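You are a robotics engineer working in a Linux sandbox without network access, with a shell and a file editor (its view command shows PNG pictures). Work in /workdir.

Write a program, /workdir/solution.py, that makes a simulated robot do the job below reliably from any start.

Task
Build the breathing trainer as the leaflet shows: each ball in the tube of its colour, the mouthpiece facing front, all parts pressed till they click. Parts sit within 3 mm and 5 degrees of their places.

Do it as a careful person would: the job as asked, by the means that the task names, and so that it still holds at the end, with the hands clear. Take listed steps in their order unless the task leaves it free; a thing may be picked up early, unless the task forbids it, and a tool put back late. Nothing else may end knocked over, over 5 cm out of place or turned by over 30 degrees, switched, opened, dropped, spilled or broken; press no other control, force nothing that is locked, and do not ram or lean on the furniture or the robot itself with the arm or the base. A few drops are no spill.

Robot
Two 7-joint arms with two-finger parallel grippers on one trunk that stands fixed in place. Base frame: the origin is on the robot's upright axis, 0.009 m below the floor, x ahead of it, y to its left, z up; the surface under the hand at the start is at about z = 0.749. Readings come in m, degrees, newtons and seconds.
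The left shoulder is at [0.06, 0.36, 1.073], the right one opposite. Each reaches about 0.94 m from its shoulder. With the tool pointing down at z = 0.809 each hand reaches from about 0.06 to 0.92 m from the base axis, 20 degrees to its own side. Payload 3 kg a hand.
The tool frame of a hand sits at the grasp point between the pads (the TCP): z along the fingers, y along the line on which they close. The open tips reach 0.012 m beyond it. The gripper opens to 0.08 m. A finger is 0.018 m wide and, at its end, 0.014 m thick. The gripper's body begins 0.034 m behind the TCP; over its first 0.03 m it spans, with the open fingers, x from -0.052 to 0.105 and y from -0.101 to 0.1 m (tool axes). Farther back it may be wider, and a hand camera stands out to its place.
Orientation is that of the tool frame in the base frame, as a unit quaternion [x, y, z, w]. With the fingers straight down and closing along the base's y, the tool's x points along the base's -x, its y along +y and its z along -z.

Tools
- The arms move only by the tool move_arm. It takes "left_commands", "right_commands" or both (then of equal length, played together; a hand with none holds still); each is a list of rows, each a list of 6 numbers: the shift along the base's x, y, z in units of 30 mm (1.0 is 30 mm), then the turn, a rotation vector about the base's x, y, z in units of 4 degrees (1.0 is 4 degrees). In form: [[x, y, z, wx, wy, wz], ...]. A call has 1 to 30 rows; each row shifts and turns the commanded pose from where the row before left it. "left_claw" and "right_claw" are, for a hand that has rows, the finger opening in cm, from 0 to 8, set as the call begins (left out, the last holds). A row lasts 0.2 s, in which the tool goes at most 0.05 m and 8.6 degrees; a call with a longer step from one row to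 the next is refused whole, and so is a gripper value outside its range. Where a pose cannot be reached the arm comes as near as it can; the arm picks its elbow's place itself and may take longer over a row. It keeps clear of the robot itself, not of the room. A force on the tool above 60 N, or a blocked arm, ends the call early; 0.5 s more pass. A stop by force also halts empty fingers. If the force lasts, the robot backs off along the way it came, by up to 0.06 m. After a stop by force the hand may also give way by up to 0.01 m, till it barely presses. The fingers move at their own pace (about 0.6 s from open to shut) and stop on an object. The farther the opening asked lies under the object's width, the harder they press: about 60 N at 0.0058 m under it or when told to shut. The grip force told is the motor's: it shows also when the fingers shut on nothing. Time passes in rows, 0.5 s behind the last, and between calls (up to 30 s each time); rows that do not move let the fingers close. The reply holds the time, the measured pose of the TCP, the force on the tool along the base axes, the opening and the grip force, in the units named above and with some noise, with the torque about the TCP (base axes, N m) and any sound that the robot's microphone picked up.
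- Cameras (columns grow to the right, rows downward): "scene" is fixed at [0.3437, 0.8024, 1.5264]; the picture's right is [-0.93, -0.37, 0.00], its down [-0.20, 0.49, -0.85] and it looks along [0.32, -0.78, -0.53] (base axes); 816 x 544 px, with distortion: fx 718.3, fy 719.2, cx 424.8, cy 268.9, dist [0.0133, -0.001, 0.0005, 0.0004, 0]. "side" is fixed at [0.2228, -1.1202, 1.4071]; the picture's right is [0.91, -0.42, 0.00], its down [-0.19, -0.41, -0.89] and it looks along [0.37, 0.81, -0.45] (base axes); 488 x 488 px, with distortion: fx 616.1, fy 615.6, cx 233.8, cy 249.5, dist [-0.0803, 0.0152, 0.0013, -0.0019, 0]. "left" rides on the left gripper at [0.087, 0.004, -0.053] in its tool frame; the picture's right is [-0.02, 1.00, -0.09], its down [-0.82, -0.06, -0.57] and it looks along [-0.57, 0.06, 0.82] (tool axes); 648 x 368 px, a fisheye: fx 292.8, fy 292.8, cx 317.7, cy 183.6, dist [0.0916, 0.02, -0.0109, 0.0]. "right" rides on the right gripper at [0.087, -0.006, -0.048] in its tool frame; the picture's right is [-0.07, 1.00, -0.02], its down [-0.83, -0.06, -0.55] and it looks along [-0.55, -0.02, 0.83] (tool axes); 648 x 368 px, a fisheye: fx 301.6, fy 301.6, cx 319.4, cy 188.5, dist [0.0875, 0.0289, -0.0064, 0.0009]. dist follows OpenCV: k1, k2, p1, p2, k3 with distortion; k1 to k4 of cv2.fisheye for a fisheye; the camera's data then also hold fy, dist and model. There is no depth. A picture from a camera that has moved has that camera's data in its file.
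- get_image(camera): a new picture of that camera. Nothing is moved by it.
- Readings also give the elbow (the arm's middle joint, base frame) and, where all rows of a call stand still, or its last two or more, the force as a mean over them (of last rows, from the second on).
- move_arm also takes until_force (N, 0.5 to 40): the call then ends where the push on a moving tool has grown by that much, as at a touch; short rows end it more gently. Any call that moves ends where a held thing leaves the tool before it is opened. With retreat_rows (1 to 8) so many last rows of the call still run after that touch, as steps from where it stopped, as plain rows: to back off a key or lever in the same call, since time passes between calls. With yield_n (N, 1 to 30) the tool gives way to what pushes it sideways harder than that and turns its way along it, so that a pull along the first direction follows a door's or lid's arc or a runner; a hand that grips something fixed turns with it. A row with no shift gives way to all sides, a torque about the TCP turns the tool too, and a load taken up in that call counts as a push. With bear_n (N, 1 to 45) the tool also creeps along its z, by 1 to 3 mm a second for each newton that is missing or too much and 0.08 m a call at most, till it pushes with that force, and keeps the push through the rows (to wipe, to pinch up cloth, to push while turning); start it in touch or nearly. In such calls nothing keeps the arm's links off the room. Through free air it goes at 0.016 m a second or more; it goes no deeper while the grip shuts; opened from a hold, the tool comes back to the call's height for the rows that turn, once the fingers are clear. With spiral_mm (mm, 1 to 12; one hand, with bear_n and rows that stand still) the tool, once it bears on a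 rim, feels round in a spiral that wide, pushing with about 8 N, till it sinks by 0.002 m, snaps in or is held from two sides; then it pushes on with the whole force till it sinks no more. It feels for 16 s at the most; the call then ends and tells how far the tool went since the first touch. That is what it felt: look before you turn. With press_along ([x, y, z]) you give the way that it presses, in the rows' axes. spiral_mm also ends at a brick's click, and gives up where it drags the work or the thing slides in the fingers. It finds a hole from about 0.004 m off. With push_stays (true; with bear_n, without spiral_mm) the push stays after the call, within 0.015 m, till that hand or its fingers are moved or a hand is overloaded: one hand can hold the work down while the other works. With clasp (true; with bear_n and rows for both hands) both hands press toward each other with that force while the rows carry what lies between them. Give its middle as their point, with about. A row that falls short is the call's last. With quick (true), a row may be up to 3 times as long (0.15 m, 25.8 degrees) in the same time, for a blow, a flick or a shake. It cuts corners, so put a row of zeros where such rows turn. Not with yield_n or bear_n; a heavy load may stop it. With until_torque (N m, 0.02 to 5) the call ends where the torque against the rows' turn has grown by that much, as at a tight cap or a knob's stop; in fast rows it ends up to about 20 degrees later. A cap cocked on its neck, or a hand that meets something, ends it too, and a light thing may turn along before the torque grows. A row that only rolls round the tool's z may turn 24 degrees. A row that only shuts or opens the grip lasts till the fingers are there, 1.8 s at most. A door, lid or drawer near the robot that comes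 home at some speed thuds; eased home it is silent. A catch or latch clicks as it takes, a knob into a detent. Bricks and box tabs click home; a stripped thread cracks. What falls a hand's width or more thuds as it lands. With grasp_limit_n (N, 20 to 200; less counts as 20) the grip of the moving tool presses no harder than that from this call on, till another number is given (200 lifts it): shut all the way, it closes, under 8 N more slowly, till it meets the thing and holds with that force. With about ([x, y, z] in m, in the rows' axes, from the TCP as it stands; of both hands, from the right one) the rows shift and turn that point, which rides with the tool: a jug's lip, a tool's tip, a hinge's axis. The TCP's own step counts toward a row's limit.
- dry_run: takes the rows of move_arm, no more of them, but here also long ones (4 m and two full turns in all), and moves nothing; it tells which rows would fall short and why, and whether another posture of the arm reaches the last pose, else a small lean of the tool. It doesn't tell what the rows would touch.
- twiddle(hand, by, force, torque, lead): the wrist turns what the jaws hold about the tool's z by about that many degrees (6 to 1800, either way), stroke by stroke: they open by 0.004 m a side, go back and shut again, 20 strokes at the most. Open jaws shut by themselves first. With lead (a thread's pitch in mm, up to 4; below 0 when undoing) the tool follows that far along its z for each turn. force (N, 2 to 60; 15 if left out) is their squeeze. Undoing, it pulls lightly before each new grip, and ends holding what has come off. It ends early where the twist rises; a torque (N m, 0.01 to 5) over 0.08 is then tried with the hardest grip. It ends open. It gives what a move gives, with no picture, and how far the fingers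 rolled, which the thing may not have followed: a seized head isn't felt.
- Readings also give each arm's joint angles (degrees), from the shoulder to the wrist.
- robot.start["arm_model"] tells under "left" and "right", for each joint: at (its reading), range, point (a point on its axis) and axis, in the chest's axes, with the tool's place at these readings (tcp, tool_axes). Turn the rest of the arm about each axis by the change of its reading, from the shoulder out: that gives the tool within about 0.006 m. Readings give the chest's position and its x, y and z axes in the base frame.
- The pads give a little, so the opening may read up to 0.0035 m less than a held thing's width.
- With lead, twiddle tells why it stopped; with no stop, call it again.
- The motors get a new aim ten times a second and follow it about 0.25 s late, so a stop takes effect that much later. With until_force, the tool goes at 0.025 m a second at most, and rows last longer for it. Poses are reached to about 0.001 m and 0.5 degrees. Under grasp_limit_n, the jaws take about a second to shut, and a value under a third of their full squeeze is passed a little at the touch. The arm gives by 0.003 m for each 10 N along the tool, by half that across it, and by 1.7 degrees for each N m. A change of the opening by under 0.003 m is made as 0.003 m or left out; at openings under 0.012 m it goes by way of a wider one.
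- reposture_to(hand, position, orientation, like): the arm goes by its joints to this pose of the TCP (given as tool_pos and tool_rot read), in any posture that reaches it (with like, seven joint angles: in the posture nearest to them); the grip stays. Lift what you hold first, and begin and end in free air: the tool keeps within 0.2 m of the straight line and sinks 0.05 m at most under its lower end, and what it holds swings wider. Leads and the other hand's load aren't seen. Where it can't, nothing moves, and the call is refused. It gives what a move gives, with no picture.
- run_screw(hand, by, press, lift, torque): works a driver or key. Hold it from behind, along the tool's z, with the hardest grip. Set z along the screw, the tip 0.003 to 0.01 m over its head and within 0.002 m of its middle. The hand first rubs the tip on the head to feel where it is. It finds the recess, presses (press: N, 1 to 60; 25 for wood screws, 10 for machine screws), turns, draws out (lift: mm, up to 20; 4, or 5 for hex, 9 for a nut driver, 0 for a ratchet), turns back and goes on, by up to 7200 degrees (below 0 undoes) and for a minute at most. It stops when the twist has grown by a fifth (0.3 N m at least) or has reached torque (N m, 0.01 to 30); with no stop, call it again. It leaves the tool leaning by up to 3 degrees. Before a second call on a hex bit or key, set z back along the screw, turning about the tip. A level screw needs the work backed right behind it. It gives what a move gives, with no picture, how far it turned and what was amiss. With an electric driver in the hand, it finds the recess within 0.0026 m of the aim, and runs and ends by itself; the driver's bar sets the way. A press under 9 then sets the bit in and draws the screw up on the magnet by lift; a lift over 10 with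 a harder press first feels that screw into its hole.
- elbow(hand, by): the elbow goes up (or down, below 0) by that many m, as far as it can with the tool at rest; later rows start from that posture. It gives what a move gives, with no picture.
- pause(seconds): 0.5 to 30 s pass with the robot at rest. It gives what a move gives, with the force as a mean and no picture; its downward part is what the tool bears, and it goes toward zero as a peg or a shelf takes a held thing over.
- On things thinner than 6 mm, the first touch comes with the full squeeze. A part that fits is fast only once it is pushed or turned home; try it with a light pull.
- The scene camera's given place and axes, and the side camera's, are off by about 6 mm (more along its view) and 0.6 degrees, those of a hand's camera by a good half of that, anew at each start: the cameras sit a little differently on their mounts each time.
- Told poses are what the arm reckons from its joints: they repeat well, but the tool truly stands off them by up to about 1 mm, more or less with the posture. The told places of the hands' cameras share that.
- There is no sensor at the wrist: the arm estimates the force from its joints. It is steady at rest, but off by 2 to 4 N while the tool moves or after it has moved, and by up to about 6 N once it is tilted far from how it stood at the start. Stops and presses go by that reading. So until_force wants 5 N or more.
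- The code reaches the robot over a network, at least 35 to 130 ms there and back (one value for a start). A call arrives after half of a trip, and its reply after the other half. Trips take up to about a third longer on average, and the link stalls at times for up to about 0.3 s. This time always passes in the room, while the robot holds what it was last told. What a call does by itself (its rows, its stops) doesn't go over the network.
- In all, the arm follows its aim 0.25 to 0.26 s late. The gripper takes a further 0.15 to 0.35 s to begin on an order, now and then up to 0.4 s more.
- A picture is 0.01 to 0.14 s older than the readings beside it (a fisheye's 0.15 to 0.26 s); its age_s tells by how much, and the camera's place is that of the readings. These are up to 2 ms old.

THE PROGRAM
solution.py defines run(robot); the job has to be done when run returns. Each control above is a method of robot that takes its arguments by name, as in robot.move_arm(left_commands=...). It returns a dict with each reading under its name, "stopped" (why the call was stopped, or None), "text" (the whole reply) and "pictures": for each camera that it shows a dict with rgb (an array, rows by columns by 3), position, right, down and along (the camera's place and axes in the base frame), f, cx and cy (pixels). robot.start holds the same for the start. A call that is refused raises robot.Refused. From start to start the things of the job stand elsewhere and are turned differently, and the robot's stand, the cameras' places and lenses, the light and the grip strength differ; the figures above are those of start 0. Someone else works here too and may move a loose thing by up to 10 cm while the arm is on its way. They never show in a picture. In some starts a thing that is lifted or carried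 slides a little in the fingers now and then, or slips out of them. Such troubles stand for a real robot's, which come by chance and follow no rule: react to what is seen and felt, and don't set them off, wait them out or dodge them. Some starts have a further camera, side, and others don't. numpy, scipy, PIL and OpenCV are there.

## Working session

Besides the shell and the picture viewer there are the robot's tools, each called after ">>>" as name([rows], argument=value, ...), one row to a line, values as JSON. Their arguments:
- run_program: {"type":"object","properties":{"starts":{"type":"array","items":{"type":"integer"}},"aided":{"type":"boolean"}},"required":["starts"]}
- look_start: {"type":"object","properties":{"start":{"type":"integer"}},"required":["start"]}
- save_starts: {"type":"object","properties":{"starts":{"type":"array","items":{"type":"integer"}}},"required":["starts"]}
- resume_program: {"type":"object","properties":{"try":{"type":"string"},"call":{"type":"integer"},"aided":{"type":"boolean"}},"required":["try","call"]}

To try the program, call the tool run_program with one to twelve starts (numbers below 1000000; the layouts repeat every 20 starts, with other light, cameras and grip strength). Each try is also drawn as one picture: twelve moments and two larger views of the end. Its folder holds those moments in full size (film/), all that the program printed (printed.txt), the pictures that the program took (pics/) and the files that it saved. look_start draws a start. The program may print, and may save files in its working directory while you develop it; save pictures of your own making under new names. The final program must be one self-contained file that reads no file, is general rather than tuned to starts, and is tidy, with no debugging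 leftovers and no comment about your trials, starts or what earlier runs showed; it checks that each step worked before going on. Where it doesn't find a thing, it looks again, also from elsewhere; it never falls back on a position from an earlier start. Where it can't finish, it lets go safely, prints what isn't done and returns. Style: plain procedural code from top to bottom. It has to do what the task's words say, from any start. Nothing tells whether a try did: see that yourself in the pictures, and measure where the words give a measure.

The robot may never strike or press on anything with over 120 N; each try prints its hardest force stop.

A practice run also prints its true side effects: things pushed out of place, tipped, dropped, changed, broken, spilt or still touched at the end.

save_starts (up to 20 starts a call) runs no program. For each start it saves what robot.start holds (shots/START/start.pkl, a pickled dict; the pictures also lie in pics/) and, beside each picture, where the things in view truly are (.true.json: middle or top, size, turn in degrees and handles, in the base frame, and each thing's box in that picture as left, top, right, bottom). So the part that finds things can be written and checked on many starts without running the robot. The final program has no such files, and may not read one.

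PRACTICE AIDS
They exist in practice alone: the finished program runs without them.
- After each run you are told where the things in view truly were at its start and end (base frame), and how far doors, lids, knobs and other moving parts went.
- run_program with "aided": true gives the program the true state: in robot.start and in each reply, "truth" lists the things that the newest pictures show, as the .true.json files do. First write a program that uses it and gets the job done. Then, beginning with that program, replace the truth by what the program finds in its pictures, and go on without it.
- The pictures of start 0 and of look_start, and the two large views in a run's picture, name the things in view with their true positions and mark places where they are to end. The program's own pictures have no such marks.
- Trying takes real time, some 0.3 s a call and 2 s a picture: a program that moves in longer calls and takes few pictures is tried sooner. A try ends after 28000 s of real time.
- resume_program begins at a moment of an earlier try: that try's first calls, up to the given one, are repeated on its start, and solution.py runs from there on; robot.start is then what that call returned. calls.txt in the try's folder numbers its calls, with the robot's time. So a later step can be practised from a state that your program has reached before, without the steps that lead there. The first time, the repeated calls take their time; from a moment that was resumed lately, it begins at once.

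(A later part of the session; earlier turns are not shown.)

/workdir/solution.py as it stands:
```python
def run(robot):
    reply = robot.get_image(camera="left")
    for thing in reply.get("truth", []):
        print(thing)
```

>>> resume_program(try="037_start42", call=910, aided=true)

```text
start 42: the program ran to its end; ended at 1460 s after 1 calls; force stops 0; side effects: none; picture: runs/038_start42/film.png
truly, at the start (base frame, m): 
truly, at the end (base frame, m):
```

```bash
cd /workdir && cat runs/038_start42/printed.txt; ls runs/038_start42 runs/038_start42/pics; cp dev/final_037.py solution.py; md5sum solution.py; cat dev/harness.py
```

```text
runs/038_start42:
calls.txt
film
film.png
pics
printed.txt
solution.py

runs/038_start42/pics:
969_left.json
969_left.png
970_left.json
970_left.png
e0495e1629e947b4b0d647be2cd7b179  solution.py


# ======== DEV HARNESS
import pickle,time,traceback
np.set_printoptions(legacy='1.25')
TN={'base':'trainer base','top':'trainer top','filter':'breath filter','mouthpiece':'mouthpiece',**{c+' tube':c+' banded tube' for c in COLOURS},**{c+' ball':c+' ball' for c in COLOURS}}
_S=dict(n=0,TR={},job=None,depth=0,k=0); _F=open('trace.txt','w')
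def _log(*a): _F.write(f"{_S['n']:4d} "+' '*_S['depth']+' '.join(str(x) for x in a)+'\n'); _F.flush()
def _mm(v): return '('+' '.join(f'{1000*x:.1f}' for x in v)+')'
def _err(job,name):
    t=_S['TR'].get(TN[name])
    if not t or name not in job['poses']: return ''
    p=job['poses'][name]; s=f"err{_mm(middle_of(job,name)-t['centre'])}"
    if 'ball' not in name: s+=f" tilt {angle_between(p[:3,2],UP):.0f}/{t['tilt']}"
    if not job['models'][name]['round']: s+=f" yaw {heading(p[:3,0]):.0f}/{t['yaw']:.0f}"
    return s+(f" age{_S['n']-t['n']}" if _S['n']-t['n']>3 else '')
def _dump(job,tag,*extra):
    pickle.dump(({k:v for k,v in job.items() if k not in('robot','shapes','models')},_S['TR'],extra),open(f"d{_S['n']:04d}_{tag.replace(' ','_')}.pkl",'wb'))
_call=call
def call(job,control,**a):
    _S['job']=job; _S['n']+=1
    if _S['n']>2000 or _S['k']>10: _S['n']=_S['k']=0; raise GeneratorExit('abort')
    r=_call(job,control,**a)
    for t in r.get('truth',[]) if control=='get_image' else []: _S['TR'][t['name']]=dict(t,n=_S['n'])
    h='left' if 'left_commands' in a else 'right'
    if r.get('heard'): _log('heard',r['heard'],[round(force_on(job,h)[2]) for h in HANDS])
    if r.get('stopped'): _log('stopped',r['stopped'][11:80],_mm(tool_pose(job,h)[:3,3]))
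    if control=='reposture_to' or 'spiral_mm' in a: _log('!!',control,'spiral' if 'spiral_mm' in a else '')
    if control=='dry_run' and 'fall short' in r['text']: _log('dry',r['text'][:200].replace('\n',' '),joint_angles(job,h))
    return r
def _wrap(fn,before=None,after=None):
    f=globals()[fn]
    def g(job,*a,**k):
        t=time.process_time()
        if before: _log(fn,before(job,*a))
        _S['depth']+=1
        try: r=f(job,*a,**k)
        except Exception as e:
            if not hasattr(e,'seen'): e.seen=1; _S['k']+=1; _log('!! EXC in',fn,repr(e)[:200],[x.name for x in traceback.extract_tb(e.__traceback__)][1:6]); _dump(job,'exc')
            raise
        finally: _S['depth']-=1
        if after: _log(fn,'->',after(job,r,*a),f'[{time.process_time()-t:.0f}s]' if time.process_time()-t>4 else '')
        return r
    globals()[fn]=g
def _tool(T): return f'{_mm(T[:3,3])} lean {lean_of(T):.0f} yaw {yaw_of(T):.0f}'
for _f in('bring_base','free_hands'): _wrap(_f,lambda job:'')
for _f in('move_aside','make_room','drag','slide_trainer','grip_in_place','stand_up','fit_part','hand_over','put_down'): _wrap(_f,lambda job,n,*a:n)
_wrap('pick')
_wrap('calibrate_on_base',None,lambda job,r,a:[round(agreement(job,'base',job['poses']['base'],[v]),2) for v in r])
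_wrap('survey',None,lambda job,r:(_dump(job,'survey'),f"scale {job['scale']:.3f}/{_S['TR'].get('trainer base',{'size':[0]})['size'][0]/.14:.3f} {job['order']} {_err(job,'base')} missing {[n for n in TN if n not in job['poses']]}")[1])
_wrap('feel_bench',lambda job:round(job['bench'],4),lambda job,r:f"{r} {job['bench']:.4f} {_S['TR'].get('trainer base',{}).get('foot_top_z')}")
_wrap('inspect',None,lambda job,r,n,l:(_dump(job,'inspect '+n,n,r),f"{n} {r[0]:.2f} at {_mm(r[1][:3,3])} tilt {angle_between(r[1][:3,2],UP):.0f} {_err(dict(job,poses={n:r[1]}),n)}")[1])
_wrap('plan_route',None,lambda job,r,n,g,m,*a:(_dump(job,'plan '+n,n,g,m),f"{n} "+(f"{r['cost']:.1f} {r['hand']} handover={bool(r['onward'])} at{_mm(r['grasp'][:3,3])} {_tool(job['poses'][n]@r['grasp'])}" if r else 'NONE'))[1])
_slid=slid_pose
def slid_pose(job,h,v):
    r=_slid(job,h,v); _S['slid']=r[0]; _dump(job,'hold '+job['held'][h]['name'],job['held'][h]['name'],h,v); return r
def _hold(job,r,h,v):
    n=job['held'][h]['name']; return f"{n} {agreement(job,n,job['poses'][n],v):.2f} w{opening(job,h)*1000:.1f} f{job['reading'][h+'_grasp_force']:.0f} {_err(job,n)} v{len(v)} slid {_S.pop('slid',0):.2f} {'ALARM' if r else ''}"
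_wrap('measure_hold',None,_hold)
_wrap('peek',None,lambda job,r,*a:len(r))
_wrap('check_base',None,lambda job,r,h,v:f"{agreement(job,'base',job['poses']['base'],v):.2f} n{sum(len(e['points']) for e in edges_in(job,v,'base',job['poses']['base'],2))} {_err(job,'base')}")
_wrap('search_tumbled',None,lambda job,r,n,*a:[round(x[0],2) for x in r[:2]])
_wrap('line_up',None,lambda job,r,h,*a:h+_tool(r))
_wrap('press',None,lambda job,r,h,l,lo,*a:f"limit {l:.0f} above lowest {1000*(tool_pose(job,h)[2,3]-lo):.1f} f {force_on(job,h)[2]:.0f}")
_wrap('insert',None,lambda job,r,*a:job['clicked'])
_wrap('press_home',None,lambda job,r,*a:job['clicked'])
_vt=view_trainer
def view_trainer(job,n):
    v=_S['v']=_vt(job,n); _dump(job,'seated '+n,n,v); return v
_wrap('seen_in_seat',None,lambda job,r,n:f"!! {n} NOT SEATED {_err(job,n)}" if r is None else f"{n} {agreement(job,n,r,_S['v']):.2f} off{_mm(unapply(job['poses'][n],r[:3,3]))} {angle_between(r[:3,2],UP):.0f} askew {wrap(heading(r[:3,0])-heading(job['poses']['base'][:3,0])):.1f} {_err(job,n)}")
_run=run
def run(robot):
    t=time.process_time()
    try: _run(robot)
    except GeneratorExit: print('ABORTED')
    job=_S['job']
    if 'truth' in robot.start:
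        call(job,'get_image',camera='scene'); b=_S['TR']['trainer base']; set_scale(job,b['size'][0]/.14)
        set_pose(job,'base',frame(turn(UP,b['yaw']),b['centre'][:2]+[b['foot_top_z'][0]]))
        _log('FINAL',*[n.replace(' ','')[:7]+_err(job,n)[3:] for n in job['fitted']])
    _log('cpu',round(time.process_time()-t))
```

View /workdir/runs/038_start42/film.png

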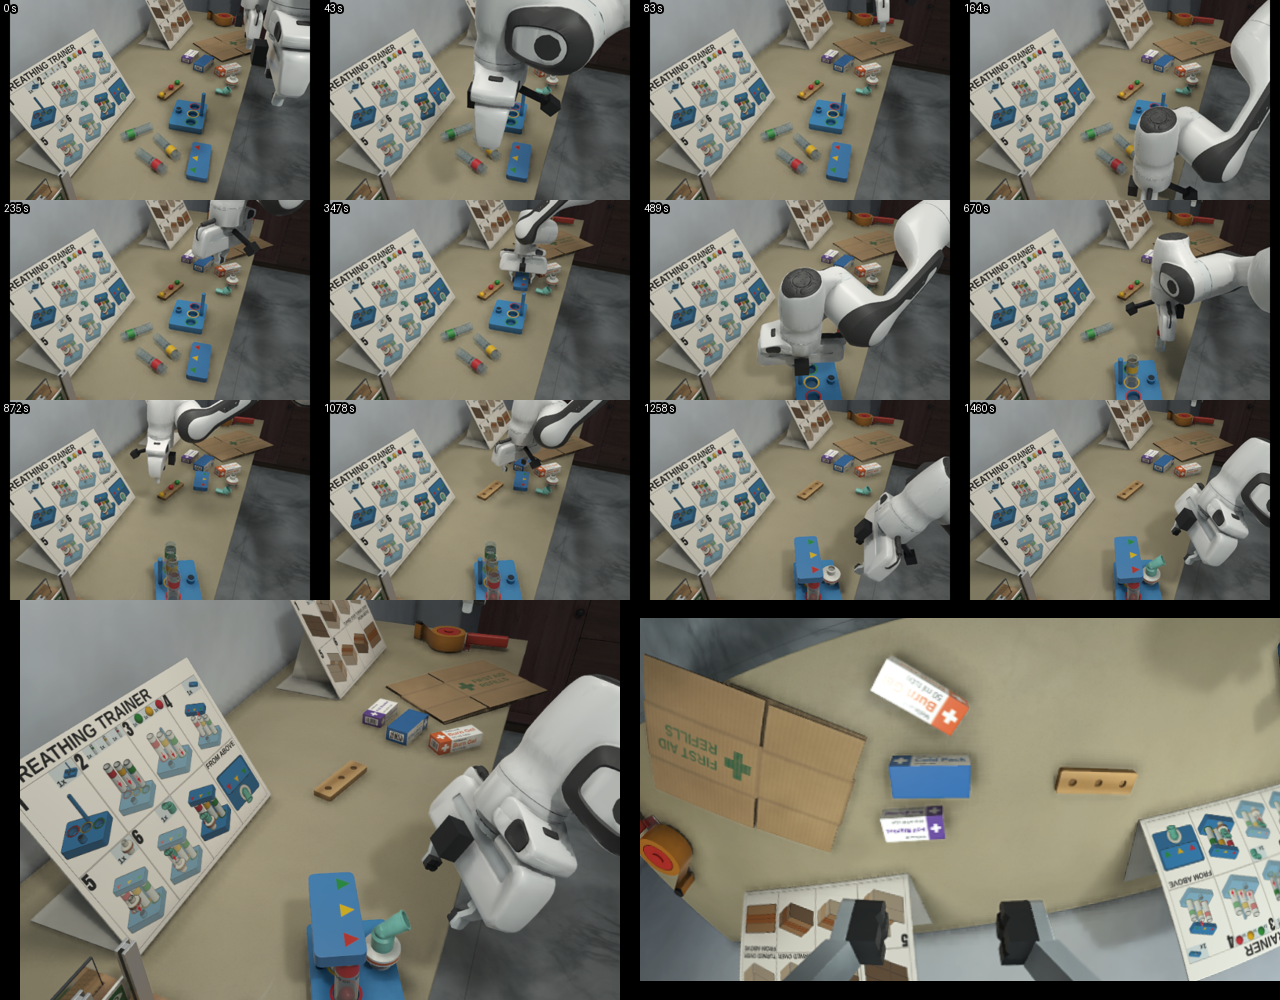

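```bash
cd /workdir && wc -l src/*.py && cat dev/off.py && cat runs/037_start42/pics/968_left.json && sed -n 1,420p solution.py
```

```text
    92 src/p1_basics.py
   252 src/p2_models.py
   403 src/p3_vision.py
   151 src/p4_arms.py
   237 src/p5_room.py
   266 src/p6_find.py
   216 src/p7_plan.py
   338 src/p8_handle.py
   276 src/p9_build.py
  2231 total
import pickle,time,sys,glob; sys.path.insert(0,"/workdir/dev")
for f in sorted(glob.glob('/workdir/src/p*.py')): exec(compile(open(f).read(),f,'exec'))
import cam
def offjob(start,pics):
    job=dict(reading=start,clicks=0,arms={h:read_arm(start,h) for h in HANDS},mounts={h:np.eye(4) for h in HANDS},gains={},poses={},bench=0.74,shapes=SH,lenses={})
    set_scale(job,1.0)
    for h in HANDS: job['lenses'][h]=np.linalg.inv(tool_pose(job,h))@make_view(job,h,pics[h])['told']
    return job
SH=kit_shapes(COLOURS)
TN={'base':'trainer base','top':'trainer top','filter':'breath filter','mouthpiece':'mouthpiece',**{c+' tube':c+' banded tube' for c in COLOURS},**{c+' ball':c+' ball' for c in COLOURS}}
def draw(job,view,name,pose,n=260,half=None,txt=''):
    C=camera_pose(job,view); c=dict(view,position=C[:3,3],right=C[:3,0],down=C[:3,1],along=C[:3,2]); m=job['models'][name]
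    im,pr=cam.zoom(c,apply(pose,m['middle']),half or m['radius']*1.15+.004,n,up=C[:3,1] if view['camera'] in HANDS else UP)
    for q in pr(outline(job,view,name,pose)[1]): cv2.circle(im,tuple(int(v*16) for v in q),10,(255,0,255),-1,cv2.LINE_AA,4)
    cv2.putText(im,txt,(2,12),0,.42,(255,255,0),1); return im
def loadlog(s):
    job,groups,cal,TR=pickle.load(open(sorted(glob.glob(f'/workdir/runs/01[012]_start{s}/log.pkl'))[-1],'rb'))
    job['shapes']=SH; job.setdefault('misses',[]); set_scale(job,job['scale']); return job,groups,cal,TR
def cloudpic(job,P,res=.0022):
    im=np.zeros((int(.75/res),int(1.45/res),3),np.uint8); P=P[np.argsort(P[:,2])]
    r=((1.15-P[:,0])/res).astype(int); c=((.68-P[:,1])/res).astype(int); ok=(r>=0)&(r<im.shape[0])&(c>=0)&(c<im.shape[1])
    col=cv2.applyColorMap((np.sqrt(np.clip((P[:,2]-job['bench'])/.3,0,1))*255).astype(np.uint8)[None],cv2.COLORMAP_TURBO)[0][:,::-1]
    im[r[ok],c[ok]]=col[ok]; d=cv2.dilate(im,np.ones((2,2))); return np.where(im.any(2,keepdims=True),im,d)
def loadcal(s):
    job,groups,cal,TR,Ps=pickle.load(open(f'/workdir/v/cal{s}.pkl','rb')); job['shapes']=SH; job.setdefault('misses',[]); set_scale(job,job['scale']); return job,groups,cal,TR,Ps
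LOGS=[0,1,2,3,5,7,9,11,13,14,16]
import json,os
from PIL import Image
def loadd(run,pat):
    f=sorted(glob.glob(f'/workdir/runs/{run:03d}_*/d{pat}*.pkl'))[0]
    job,TR,ex=pickle.load(open(f,'rb')); job['shapes']=SH; job.setdefault('misses',[]); set_scale(job,job['scale']); return job,TR,ex
def runviews(run,job):
    out=[]
    for f in sorted(glob.glob(f'/workdir/runs/{run:03d}_*/pics/*.json'),key=lambda f:int(os.path.basename(f).split('_')[0])):
        n,c=os.path.basename(f)[:-5].split('_')
        if int(n)==0 or c not in HANDS: continue
        p=json.load(open(f)); p['rgb']=np.array(Image.open(f[:-4]+'png').convert('RGB')); v=make_view(job,c,p)
        v['hands']={c:(v['told']@np.linalg.inv(job['lenses'][c]),.08)}; v['n']=int(n); out.append(v)
        if len(out)>=runviews.limit: break
    return out
runviews.limit=40
def save(name,ims,cols):
    ims=list(ims); ims+=[ims[0]*0]*(-len(ims)%cols)
    Image.fromarray(np.vstack([np.hstack(ims[i:i+cols]) for i in range(0,len(ims),cols)])).save('/workdir/v/'+name)
np.set_printoptions(precision=3,suppress=True,linewidth=160,legacy='1.25')
def loadr(run,s,pat):
    f=sorted(glob.glob(f'/workdir/runs/{run:03d}_start{s}/d{pat}*.pkl'))[0]
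    job,TR,ex=pickle.load(open(f,'rb')); job['shapes']=SH; job.setdefault('misses',[]); set_scale(job,job['scale']); return job,TR,ex
{"position": [0.4886, -0.0289, 0.9029], "right": [-0.2505, 0.9672, 0.0415], "down": [0.4383, 0.0752, 0.8957], "along": [0.8632, 0.2425, -0.4427], "f": 299.9, "cx": 322.7, "cy": 177.1, "fy": 299.9, "dist": [0.1285, 0.0123, -0.0108, 0.0009], "model": "fisheye", "age_s": 0.235}"""Builds the breathing trainer: tubes, balls, top, filter and mouthpiece, in the leaflet's order.

Parts are found by colour and measured by fitting their outlines in the hand cameras' pictures.
Lengths are in metres, angles in degrees, poses are 4 x 4 matrices in the base frame.
"""
from itertools import permutations, product

import cv2
import numpy as np
from scipy import ndimage
from scipy.spatial import ConvexHull, cKDTree
from scipy.spatial.transform import Rotation

HANDS = ("left", "right")
OTHER = {"left": "right", "right": "left"}
SIDE = {"left": 1.0, "right": -1.0}
COLOURS = ("red", "yellow", "green")
EX, EY, UP = np.eye(3)
FINGERS_DOWN = np.diag([-1.0, 1.0, -1.0])


class Setback(Exception):
    """A step did not work as planned."""


# ---------------------------------------------------------------- geometry

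def unit(v):
    v = np.asarray(v, float)
    return v / (np.linalg.norm(v, axis=-1, keepdims=True) + 1e-12)


def turn(axis, degrees):
    return Rotation.from_rotvec(np.radians(degrees) * np.asarray(axis, float)).as_matrix()


def frame(rotation=np.eye(3), position=(0.0, 0.0, 0.0)):
    pose = np.eye(4)
    pose[:3, :3] = rotation
    pose[:3, 3] = position
    return pose


def shifted(pose, by):
    pose = np.array(pose)
    pose[..., :3, 3] += by
    return pose


def apply(pose, points):
    return np.asarray(points, float) @ pose[:3, :3].T + pose[:3, 3]


def unapply(pose, points):
    return (np.asarray(points, float) - pose[:3, 3]) @ pose[:3, :3]


def angle_between(a, b):
    return np.degrees(np.arccos(np.clip(np.sum(unit(a) * unit(b), axis=-1), -1, 1)))


def heading(v):
    return np.degrees(np.arctan2(v[..., 1], v[..., 0]))


def wrap(degrees):
    return (degrees + 180.0) % 360.0 - 180.0


def swing(a, b):
    """The least rotation that takes direction a to direction b."""
    axis = np.cross(a, b)
    if np.linalg.norm(axis) < 1e-9:
        axis = np.cross(a, [0.6, 0.8, 0.0])
    return turn(unit(axis), angle_between(a, b))


def twist_between(a, b):
    """The rotation vector that takes pose a to pose b."""
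    return Rotation.from_matrix(b[:3, :3] @ a[:3, :3].T).as_rotvec(degrees=True)


def ramp(x, low, high):
    return np.clip((x - low) / (high - low), 0.0, 1.0)


def best_first(scored):
    return sorted(scored, key=lambda entry: -entry[0])


def cheapest(*plans):
    return min(plans, key=lambda plan: plan[0])


# ---------------------------------------------------------------- part shapes (drawn in mm, at scale 1)

# Hue, its tolerance, and the saturations over which a paint's match rises and falls again.
PAINTS = {
    "red": (0, 13, 0.28, 0.50, 2.0, 3.0),
    "yellow": (47, 9, 0.45, 0.68, 2.0, 3.0),
    "green": (126, 25, 0.22, 0.45, 2.0, 3.0),
    "blue": (206, 12, 0.22, 0.48, 2.0, 3.0),
    "teal": (168, 16, 0.12, 0.28, 0.62, 0.8),
    "orange": (18, 9, 0.24, 0.45, 2.0, 3.0),
    "white": (0, 180, -2.0, -1.0, 0.10, 0.30),
    "clear": (0, 180, -2.0, -1.0, 0.07, 0.19),
    "dark": (0, 180, -2.0, -1.0, 0.35, 0.6),
}
PAINT = {name: k for k, name in enumerate(PAINTS)}
PAINT_TABLE = np.array(list(PAINTS.values()), np.float32)
SMOOTH, CREASE, PRINT = range(3)

PITCH, ROW_Y, POST_Y, PORT_Y = 43.0, 14.2, 43.2, -35.6  # places on the base; its front is -y
DECK, POST_TOP, PORT_TOP = 24.0, 115.0, 38.0
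TUBE_RADIUS, TUBE_LENGTH, BALL_RADIUS, FILTER_HEIGHT = 14.5, 105.0, 10.5, 48.0
SEATS = {"tube": (ROW_Y, 10.0, 14.0), "ball": (ROW_Y, 20.5, 105.0), "top": (ROW_Y + 10.0, 107.0, 8.0),
         "filter": (PORT_Y, DECK, 14.0), "mouthpiece": (PORT_Y, 58.0, 14.0)}  # y, z and depth
SPOUT = frame(turn(EX, 55.0), (0.0, 0.0, 24.6))


def circle(radius, z, x=0.0, y=0.0, count=32):
    a = np.arange(count) * 2 * np.pi / count
    return np.stack([x + radius * np.cos(a), y + radius * np.sin(a), np.full(count, z)], 1)


def lathe(profile, x=0.0, y=0.0):
    return np.vstack([circle(radius, z, x, y) for radius, z in profile])


def sphere(radius, z):
    a = np.radians(np.arange(-82.5, 83, 15))
    return lathe(zip(1.005 * radius * np.cos(a), z + 1.005 * radius * np.sin(a)))


def slab(length, width, height, radius=8.0):
    a = np.radians([90 * corner + 22.5 * k for corner in range(4) for k in range(5)])
    x = np.repeat([1, -1, -1, 1], 5) * (length / 2 - radius) + radius * np.cos(a)
    y = np.repeat([1, 1, -1, -1], 5) * (width / 2 - radius) + radius * np.sin(a)
    return np.vstack([np.stack([x, y, np.full(20, z)], 1) for z in (0.0, height)])


def spout_oval(half_width, half_height, along):
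    return apply(SPOUT, circle(1.0, along) * [half_width, half_height, 1.0])


def strokes(a, b, face1, face2, outward, kind, paint):
    """Cuts edges into short strokes that can be looked for in a picture."""
    count = np.ceil(np.linalg.norm(b - a, axis=1) / 1.6).astype(int)
    edge = np.repeat(np.arange(len(a)), count)
    index = np.arange(len(edge)) - np.repeat(np.cumsum(count) - count, count)
    step = (b - a)[edge] / count[edge, None]
    return {"at": a[edge] + step * (index[:, None] + 0.5), "step": step, "face1": face1[edge],
            "face2": face2[edge], "outward": outward[edge], "kind": kind[edge],
            "paint": np.full(len(edge), PAINT[paint])}


def solid(points, paint, sharpest=180):
    """A convex piece: its edges, its bounding planes and points on its skin."""
    hull = ConvexHull(points)
    normals = hull.equations[:, :3]
    face, neighbour = np.repeat(np.arange(len(normals)), 3), hull.neighbors.ravel()
    a, b = (points[hull.simplices[:, order].ravel()] for order in ([1, 2, 0], [2, 0, 1]))
    bend = angle_between(normals[face], normals[neighbour])
    real = (face < neighbour) & (bend > 0.1) & (bend < sharpest)
    face1, face2 = normals[face[real]], normals[neighbour[real]]
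    edges = strokes(a[real], b[real], face1, face2, face1 + face2, np.where(bend[real] > 36, CREASE, SMOOTH), paint)
    shares = np.array([(i, j, 40 - i - j) for i in range(41) for j in range(41 - i)]) / 40
    skin = (shares @ points[hull.simplices]).reshape(-1, 3)
    kept = np.unique(np.round(skin / 3.5), axis=0, return_index=True)[1]
    return {"edges": edges, "planes": np.unique(hull.equations.round(5), axis=0), "corners": points,
            "skin": skin[kept], "normals": normals[kept // len(shares)], "paint": paint}


def printed(points, paint, normal=UP, hole=False):
    """A closed outline on a flat face, painted inside (outside for a hole)."""
    ahead, normals = np.roll(points, -1, 0), np.tile(normal, (len(points), 1))
    outward = ((points + ahead) / 2 - points.mean(0)) * (-1 if hole else 1)
    return {"edges": strokes(points, ahead, normals, normals, outward, np.full(len(points), PRINT), paint)}


def hoop(z, outward, paint, facing):
    """A border of a tube's band, seen from outside (facing 1) or through the wall (facing -1)."""
    points, normals = circle(TUBE_RADIUS + 0.1, z), circle(facing, 0)
    return {"edges": strokes(points, np.roll(points, -1, 0), normals, normals, circle(0, outward),
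                             np.full(len(points), PRINT), paint)}


def patch(piece, count=60):
    """Some of a piece's skin, to be checked for its paint."""
    chosen = np.random.default_rng(0).permutation(len(piece["skin"]))[:count]
    return piece["skin"][chosen], piece["normals"][chosen], piece["paint"]


def flat_patch(points, paint):
    return points, np.tile(UP, (len(points), 1)), paint


def shape(kind, pieces, patches, beacon, rests, round_about_z=False):
    """beacon: paint, place and radius of what shows from afar. rests: what points up as the part lies."""
    solids = [piece for piece in pieces if "planes" in piece]
    corners = np.vstack([piece["corners"] for piece in solids])
    middle = (corners.min(0) + corners.max(0)) / 2
    model = {key: np.concatenate([piece["edges"][key] for piece in pieces]) for key in pieces[0]["edges"]}
    return dict(model, type=kind, corners=corners, middle=middle, patches=patches, beacon=beacon,
                radius=np.linalg.norm(corners - middle, axis=1).max(), rests=unit(rests), round=round_about_z,
                skin=np.vstack([piece["skin"] for piece in solids]),
                solids=[piece["planes"] for piece in solids],
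                opaque=[piece["planes"] for piece in solids if piece["paint"] != "clear"])


def base_shape(order):
    pieces = [solid(slab(140, 112, DECK), "blue"),
              solid(lathe([(6, DECK), (6, POST_TOP - 1.5), (4.5, POST_TOP)], 0, POST_Y), "blue"),
              solid(lathe([(10.9, DECK), (10.9, PORT_TOP - 1.8), (9.1, PORT_TOP)], 0, PORT_Y), "blue"),
              printed(circle(8.1, PORT_TOP, 0, PORT_Y), "dark")]
    patches = [patch(pieces[0], 150), patch(pieces[1], 30)]
    for k, colour in enumerate(order):
        x = (k - 1) * PITCH
        pieces += [printed(circle(20.3, DECK + 0.1, x, ROW_Y), colour),
                   printed(circle(16.3, DECK + 0.1, x, ROW_Y), colour, hole=True)]
        patches.append(flat_patch(circle(18.3, DECK, x, ROW_Y, 16), colour))
    return shape("base", pieces, patches, ("blue", (0, 0, DECK), 60), [UP])


def top_shape(order):
    pieces = [solid(slab(128, 58, 18), "blue"), printed(circle(8, 0, 0, 19), "blue", -UP)]
    patches = [patch(pieces[0], 150)]
    for k, colour in enumerate(order):
        middle = np.array([(k - 1) * PITCH, -11.5, 18.1])
        arrow = circle(11.5, 0, count=3) @ turn(UP, -90).T
        pieces += [printed(middle + arrow, colour), printed(circle(16.5, 0, middle[0], -10), "blue", -UP)]
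        patches.append(flat_patch(middle + 0.4 * arrow, colour))
    return shape("top", pieces, patches, ("blue", (0, 0, 12), 35), [UP, -UP])


def tube_shape(colour):
    band = solid(lathe([(TUBE_RADIUS + 0.1, 65.5), (TUBE_RADIUS + 0.1, 87.4)]), colour, 36)
    wall = solid(lathe([(TUBE_RADIUS - 0.3, 0), (TUBE_RADIUS - 0.3, TUBE_LENGTH)]), "clear")
    hoops = [hoop(z, outward, paint, facing)
             for z, outward in ((65.5, -1), (87.4, 1)) for paint, facing in ((colour, 1), ("clear", -1))]
    return shape("tube", [band, wall] + hoops, [patch(band), patch(wall)], (colour, (0, 0, 76.5), 14), [UP, EX, -UP], True)


def ball_shape(colour):
    piece = solid(sphere(BALL_RADIUS, 0), colour)
    return shape("ball", [piece], [patch(piece)], (colour, (0, 0, 0), 11), [UP], True)


def filter_shape():
    pieces = [solid(lathe([(24.1, 23), (24.1, 27)]), "orange"),
              solid(lathe([(14.3, 16), (24, 20), (24, 30), (11, 34)]), "white"),
              solid(lathe([(11, 34), (11, FILTER_HEIGHT - 1.5), (9.7, FILTER_HEIGHT)]), "white"),
              solid(lathe([(14.3, 0), (14.3, 20)]), "white"),
              printed(circle(8.8, FILTER_HEIGHT), "white", hole=True)]
    patches = [(circle(24, 25), circle(1, 0), "orange"), patch(pieces[1]), patch(pieces[2], 20)]
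    return shape("filter", pieces, patches, ("white", (0, 0, 28), 20), [UP, (0.9, 0, 0.44), (0.8, 0, -0.6), -UP], True)


def mouthpiece_shape():
    pieces = [solid(lathe([(14.3, 0), (14.3, 18), (11.5, 20.3)]), "teal"),
              solid(sphere(10.5, 23), "teal"),
              solid(np.vstack([spout_oval(9.9, 8.4, 0), spout_oval(12.6, 8.8, 14), spout_oval(13.9, 9.2, 30)]), "teal"),
              solid(np.vstack([spout_oval(14.7, 10.3, 29.5), spout_oval(14.7, 10.3, 32)]), "teal"),
              printed(spout_oval(11.8, 7.8, 32), "teal", SPOUT[:3, 2]),
              printed(circle(12.3, 0), "teal", -UP)]
    on_back = [turn(SPOUT[:3, 2], roll) @ turn(EX, 142) @ UP for roll in (0, -25, 25, -55, 55, -90, 90)]
    return shape("mouthpiece", pieces, [patch(pieces[k], 50) for k in (0, 2, 3)], ("teal", (0, -8, 25), 20), [UP] + on_back)


def scaled(model, scale):
    """A shape in metres, at this kit's size."""
    k = scale / 1000
    result = dict(model, **{key: model[key] * k for key in ("at", "step", "corners", "middle", "radius", "skin")})
    for key in ("solids", "opaque"):
        result[key] = [planes * [1, 1, 1, k] for planes in model[key]]
    result["screens"] = result["opaque"]
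    result["patches"] = [(points * k, normals, paint) for points, normals, paint in model["patches"]]
    paint, place, radius = model["beacon"]
    result["beacon"] = (paint, np.array(place) * k, radius * k)
    return result


def kit_shapes(order):
    """order: the sockets' colours from left to right."""
    shapes = {"base": base_shape(order), "top": top_shape(order)}
    shapes.update({colour + " tube": tube_shape(colour) for colour in COLOURS})
    shapes.update({"mouthpiece": mouthpiece_shape(), "filter": filter_shape()})
    shapes.update({colour + " ball": ball_shape(colour) for colour in COLOURS})
    return shapes


def set_scale(job, scale):
    job["scale"] = scale
    job["models"] = {name: scaled(model, scale) for name, model in job["shapes"].items()}


def set_fitted(job, names, unproven=()):
    """Notes what is fitted to the base. From now on it is seen as part of the base; unproven parts only hide it."""
    base = scaled(job["shapes"]["base"], job["scale"])
    job["fitted"] = list(dict.fromkeys([*names, *unproven]))
    set_pose(job, "base", job["poses"]["base"])
    for name in job["fitted"]:
        model, seat = job["models"][name], unapply(job["poses"]["base"], job["poses"][name][:3, 3])
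        base["screens"] = base["screens"] + [planes @ frame(position=-seat) for planes in model["opaque"]]
        if name not in unproven and "ball" not in name:
            for key in ("at", "step", "face1", "face2", "outward", "kind", "paint"):
                base[key] = np.concatenate([base[key], model[key] + seat if key == "at" else model[key]])
            base["patches"] += [(points + seat, normals, paint) for points, normals, paint in model["patches"]
                                if paint != "clear"]
    job["models"]["base"] = base


def resting(job, name, rotation, place):
    """The pose of a part that lies on the bench with its middle over a place."""
    model = job["models"][name]
    position = np.array([place[0], place[1], 0.0]) - rotation @ model["middle"]
    position[2] = job["bench"] - (model["corners"] @ rotation[2]).min()
    return frame(rotation, position)


def middle_of(job, name):
    return apply(job["poses"][name], job["models"][name]["middle"])


def gap_to(job, name, points):
    """About how far points are outside a part."""
    local = unapply(job["poses"][name], points)
    return np.min([(local @ planes[:, :3].T + planes[:, 3]).max(-1) for planes in job["models"][name]["solids"]], 0)


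def seat_of(job, name):
    """Where a part belongs on the base, and how deep it goes in."""
    colour, kind = name.split()[0], job["models"][name]["type"]
    x = PITCH * (job["order"].index(colour) - 1) if colour in COLOURS else 0.0
    y, z, depth = SEATS[kind]
    millimetre = job["scale"] / 1000
    return job["poses"]["base"] @ frame(position=np.array([x, y, z]) * millimetre), depth * millimetre


def set_pose(job, name, pose):
    """Notes a part's pose; what is fitted to the base goes with it."""
    job["poses"][name] = pose
    for fitted in job["fitted"]:
        job["poses"][fitted] = seat_of(job, fitted)[0]


# ---------------------------------------------------------------- pictures

BENCH_COLOUR = np.array([0.68, 0.63, 0.56])
CELL = 0.004
GRID = np.stack(np.meshgrid(np.arange(0.36, 1.06, CELL), np.arange(-0.76, 0.68, CELL), indexing="ij"), -1)


def make_view(job, camera, picture):
    """A picture with its camera's told pose, and where the hands were."""
    u, _, vt = np.linalg.svd(np.array([picture["right"], picture["down"], picture["along"]]).T)
    grain = cv2.Sobel(cv2.GaussianBlur(picture["rgb"].astype(np.float32), (0, 0), 0.6), -1, 1, 0) / 8
    return dict(picture, camera=camera, told=frame(u @ vt, picture["position"]),
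                noise=max(0.5, np.percentile(np.linalg.norm(grain, axis=2), 40)),
                hands={hand: (tool_pose(job, hand), opening(job, hand)) for hand in HANDS})


def camera_pose(job, view):
    return view["told"] @ job["mounts"].get(view["camera"], np.eye(4))


def to_pixels(view, local):
    x, y, z = np.moveaxis(local, -1, 0)
    k = [float(value) for value in view["dist"]]
    if view["model"] == "fisheye":
        radius = np.sqrt(x * x + y * y) + 1e-9
        angle = np.arctan2(radius, z)
        square = np.minimum(angle * angle, 1.7)
        stretch = angle * (1 + square * (k[0] + square * (k[1] + square * (k[2] + square * k[3])))) / radius
        u, v = x * stretch, y * stretch
    else:
        x, y = x / np.maximum(z, 0.01), y / np.maximum(z, 0.01)
        square = np.minimum(x * x + y * y, 1.0)
        stretch = 1 + square * (k[0] + square * (k[1] + square * k[4]))
        u = x * stretch + 2 * k[2] * x * y + k[3] * (square + 2 * x * x)
        v = y * stretch + 2 * k[3] * x * y + k[2] * (square + 2 * y * y)
    return np.stack([view["f"] * u + view["cx"], view["fy"] * v + view["cy"]], -1)


def project(job, view, points):
    return to_pixels(view, unapply(camera_pose(job, view), points))


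def in_picture(view, pixels, border=2):
    height, width = view["rgb"].shape[:2]
    return ((pixels > border) & (pixels < np.array([width, height]) - 1 - border)).all(-1)


def colours_at(job, view, pixels):
    """Balanced colours at a two-dimensional array of pixels."""
    found = cv2.remap(view["rgb"], pixels.astype(np.float32), None, cv2.INTER_CUBIC)
    return found * job["gains"][view["camera"]]


def paint_match(colours, paint):
    """From 0 to 1, how well a two-dimensional array of colours fits a paint (or one paint a row)."""
    hue, saturation, value = np.moveaxis(cv2.cvtColor(colours.astype(np.float32), cv2.COLOR_RGB2HSV), -1, 0)
    middle, tolerance, rise0, rise1, fall0, fall1 = np.moveaxis(PAINT_TABLE[paint], -1, 0)[..., None]
    return (ramp(np.abs(wrap(hue - middle)), 1.7 * tolerance, tolerance) * ramp(value, 0.04, 0.1)
            * ramp(saturation, rise0, rise1) * ramp(saturation, fall1, fall0))


def grid_at(height):
    return np.dstack([GRID, np.full(GRID.shape[:2], height)])


def cell_of(points):
    index = np.round((points[..., :2] - GRID[0, 0]) / CELL).astype(int)
    return tuple(np.moveaxis(np.clip(index, 0, np.array(GRID.shape[:2]) - 1), -1, 0))


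def balance_colours(job, views):
    """Sets each camera's gains so that the bench has the same colour in all of them."""
    points = grid_at(job["bench"])[(np.abs(GRID - [0.72, -0.05]) < [0.14, 0.35]).all(-1)]
    for camera in {view["camera"] for view in views}:
```

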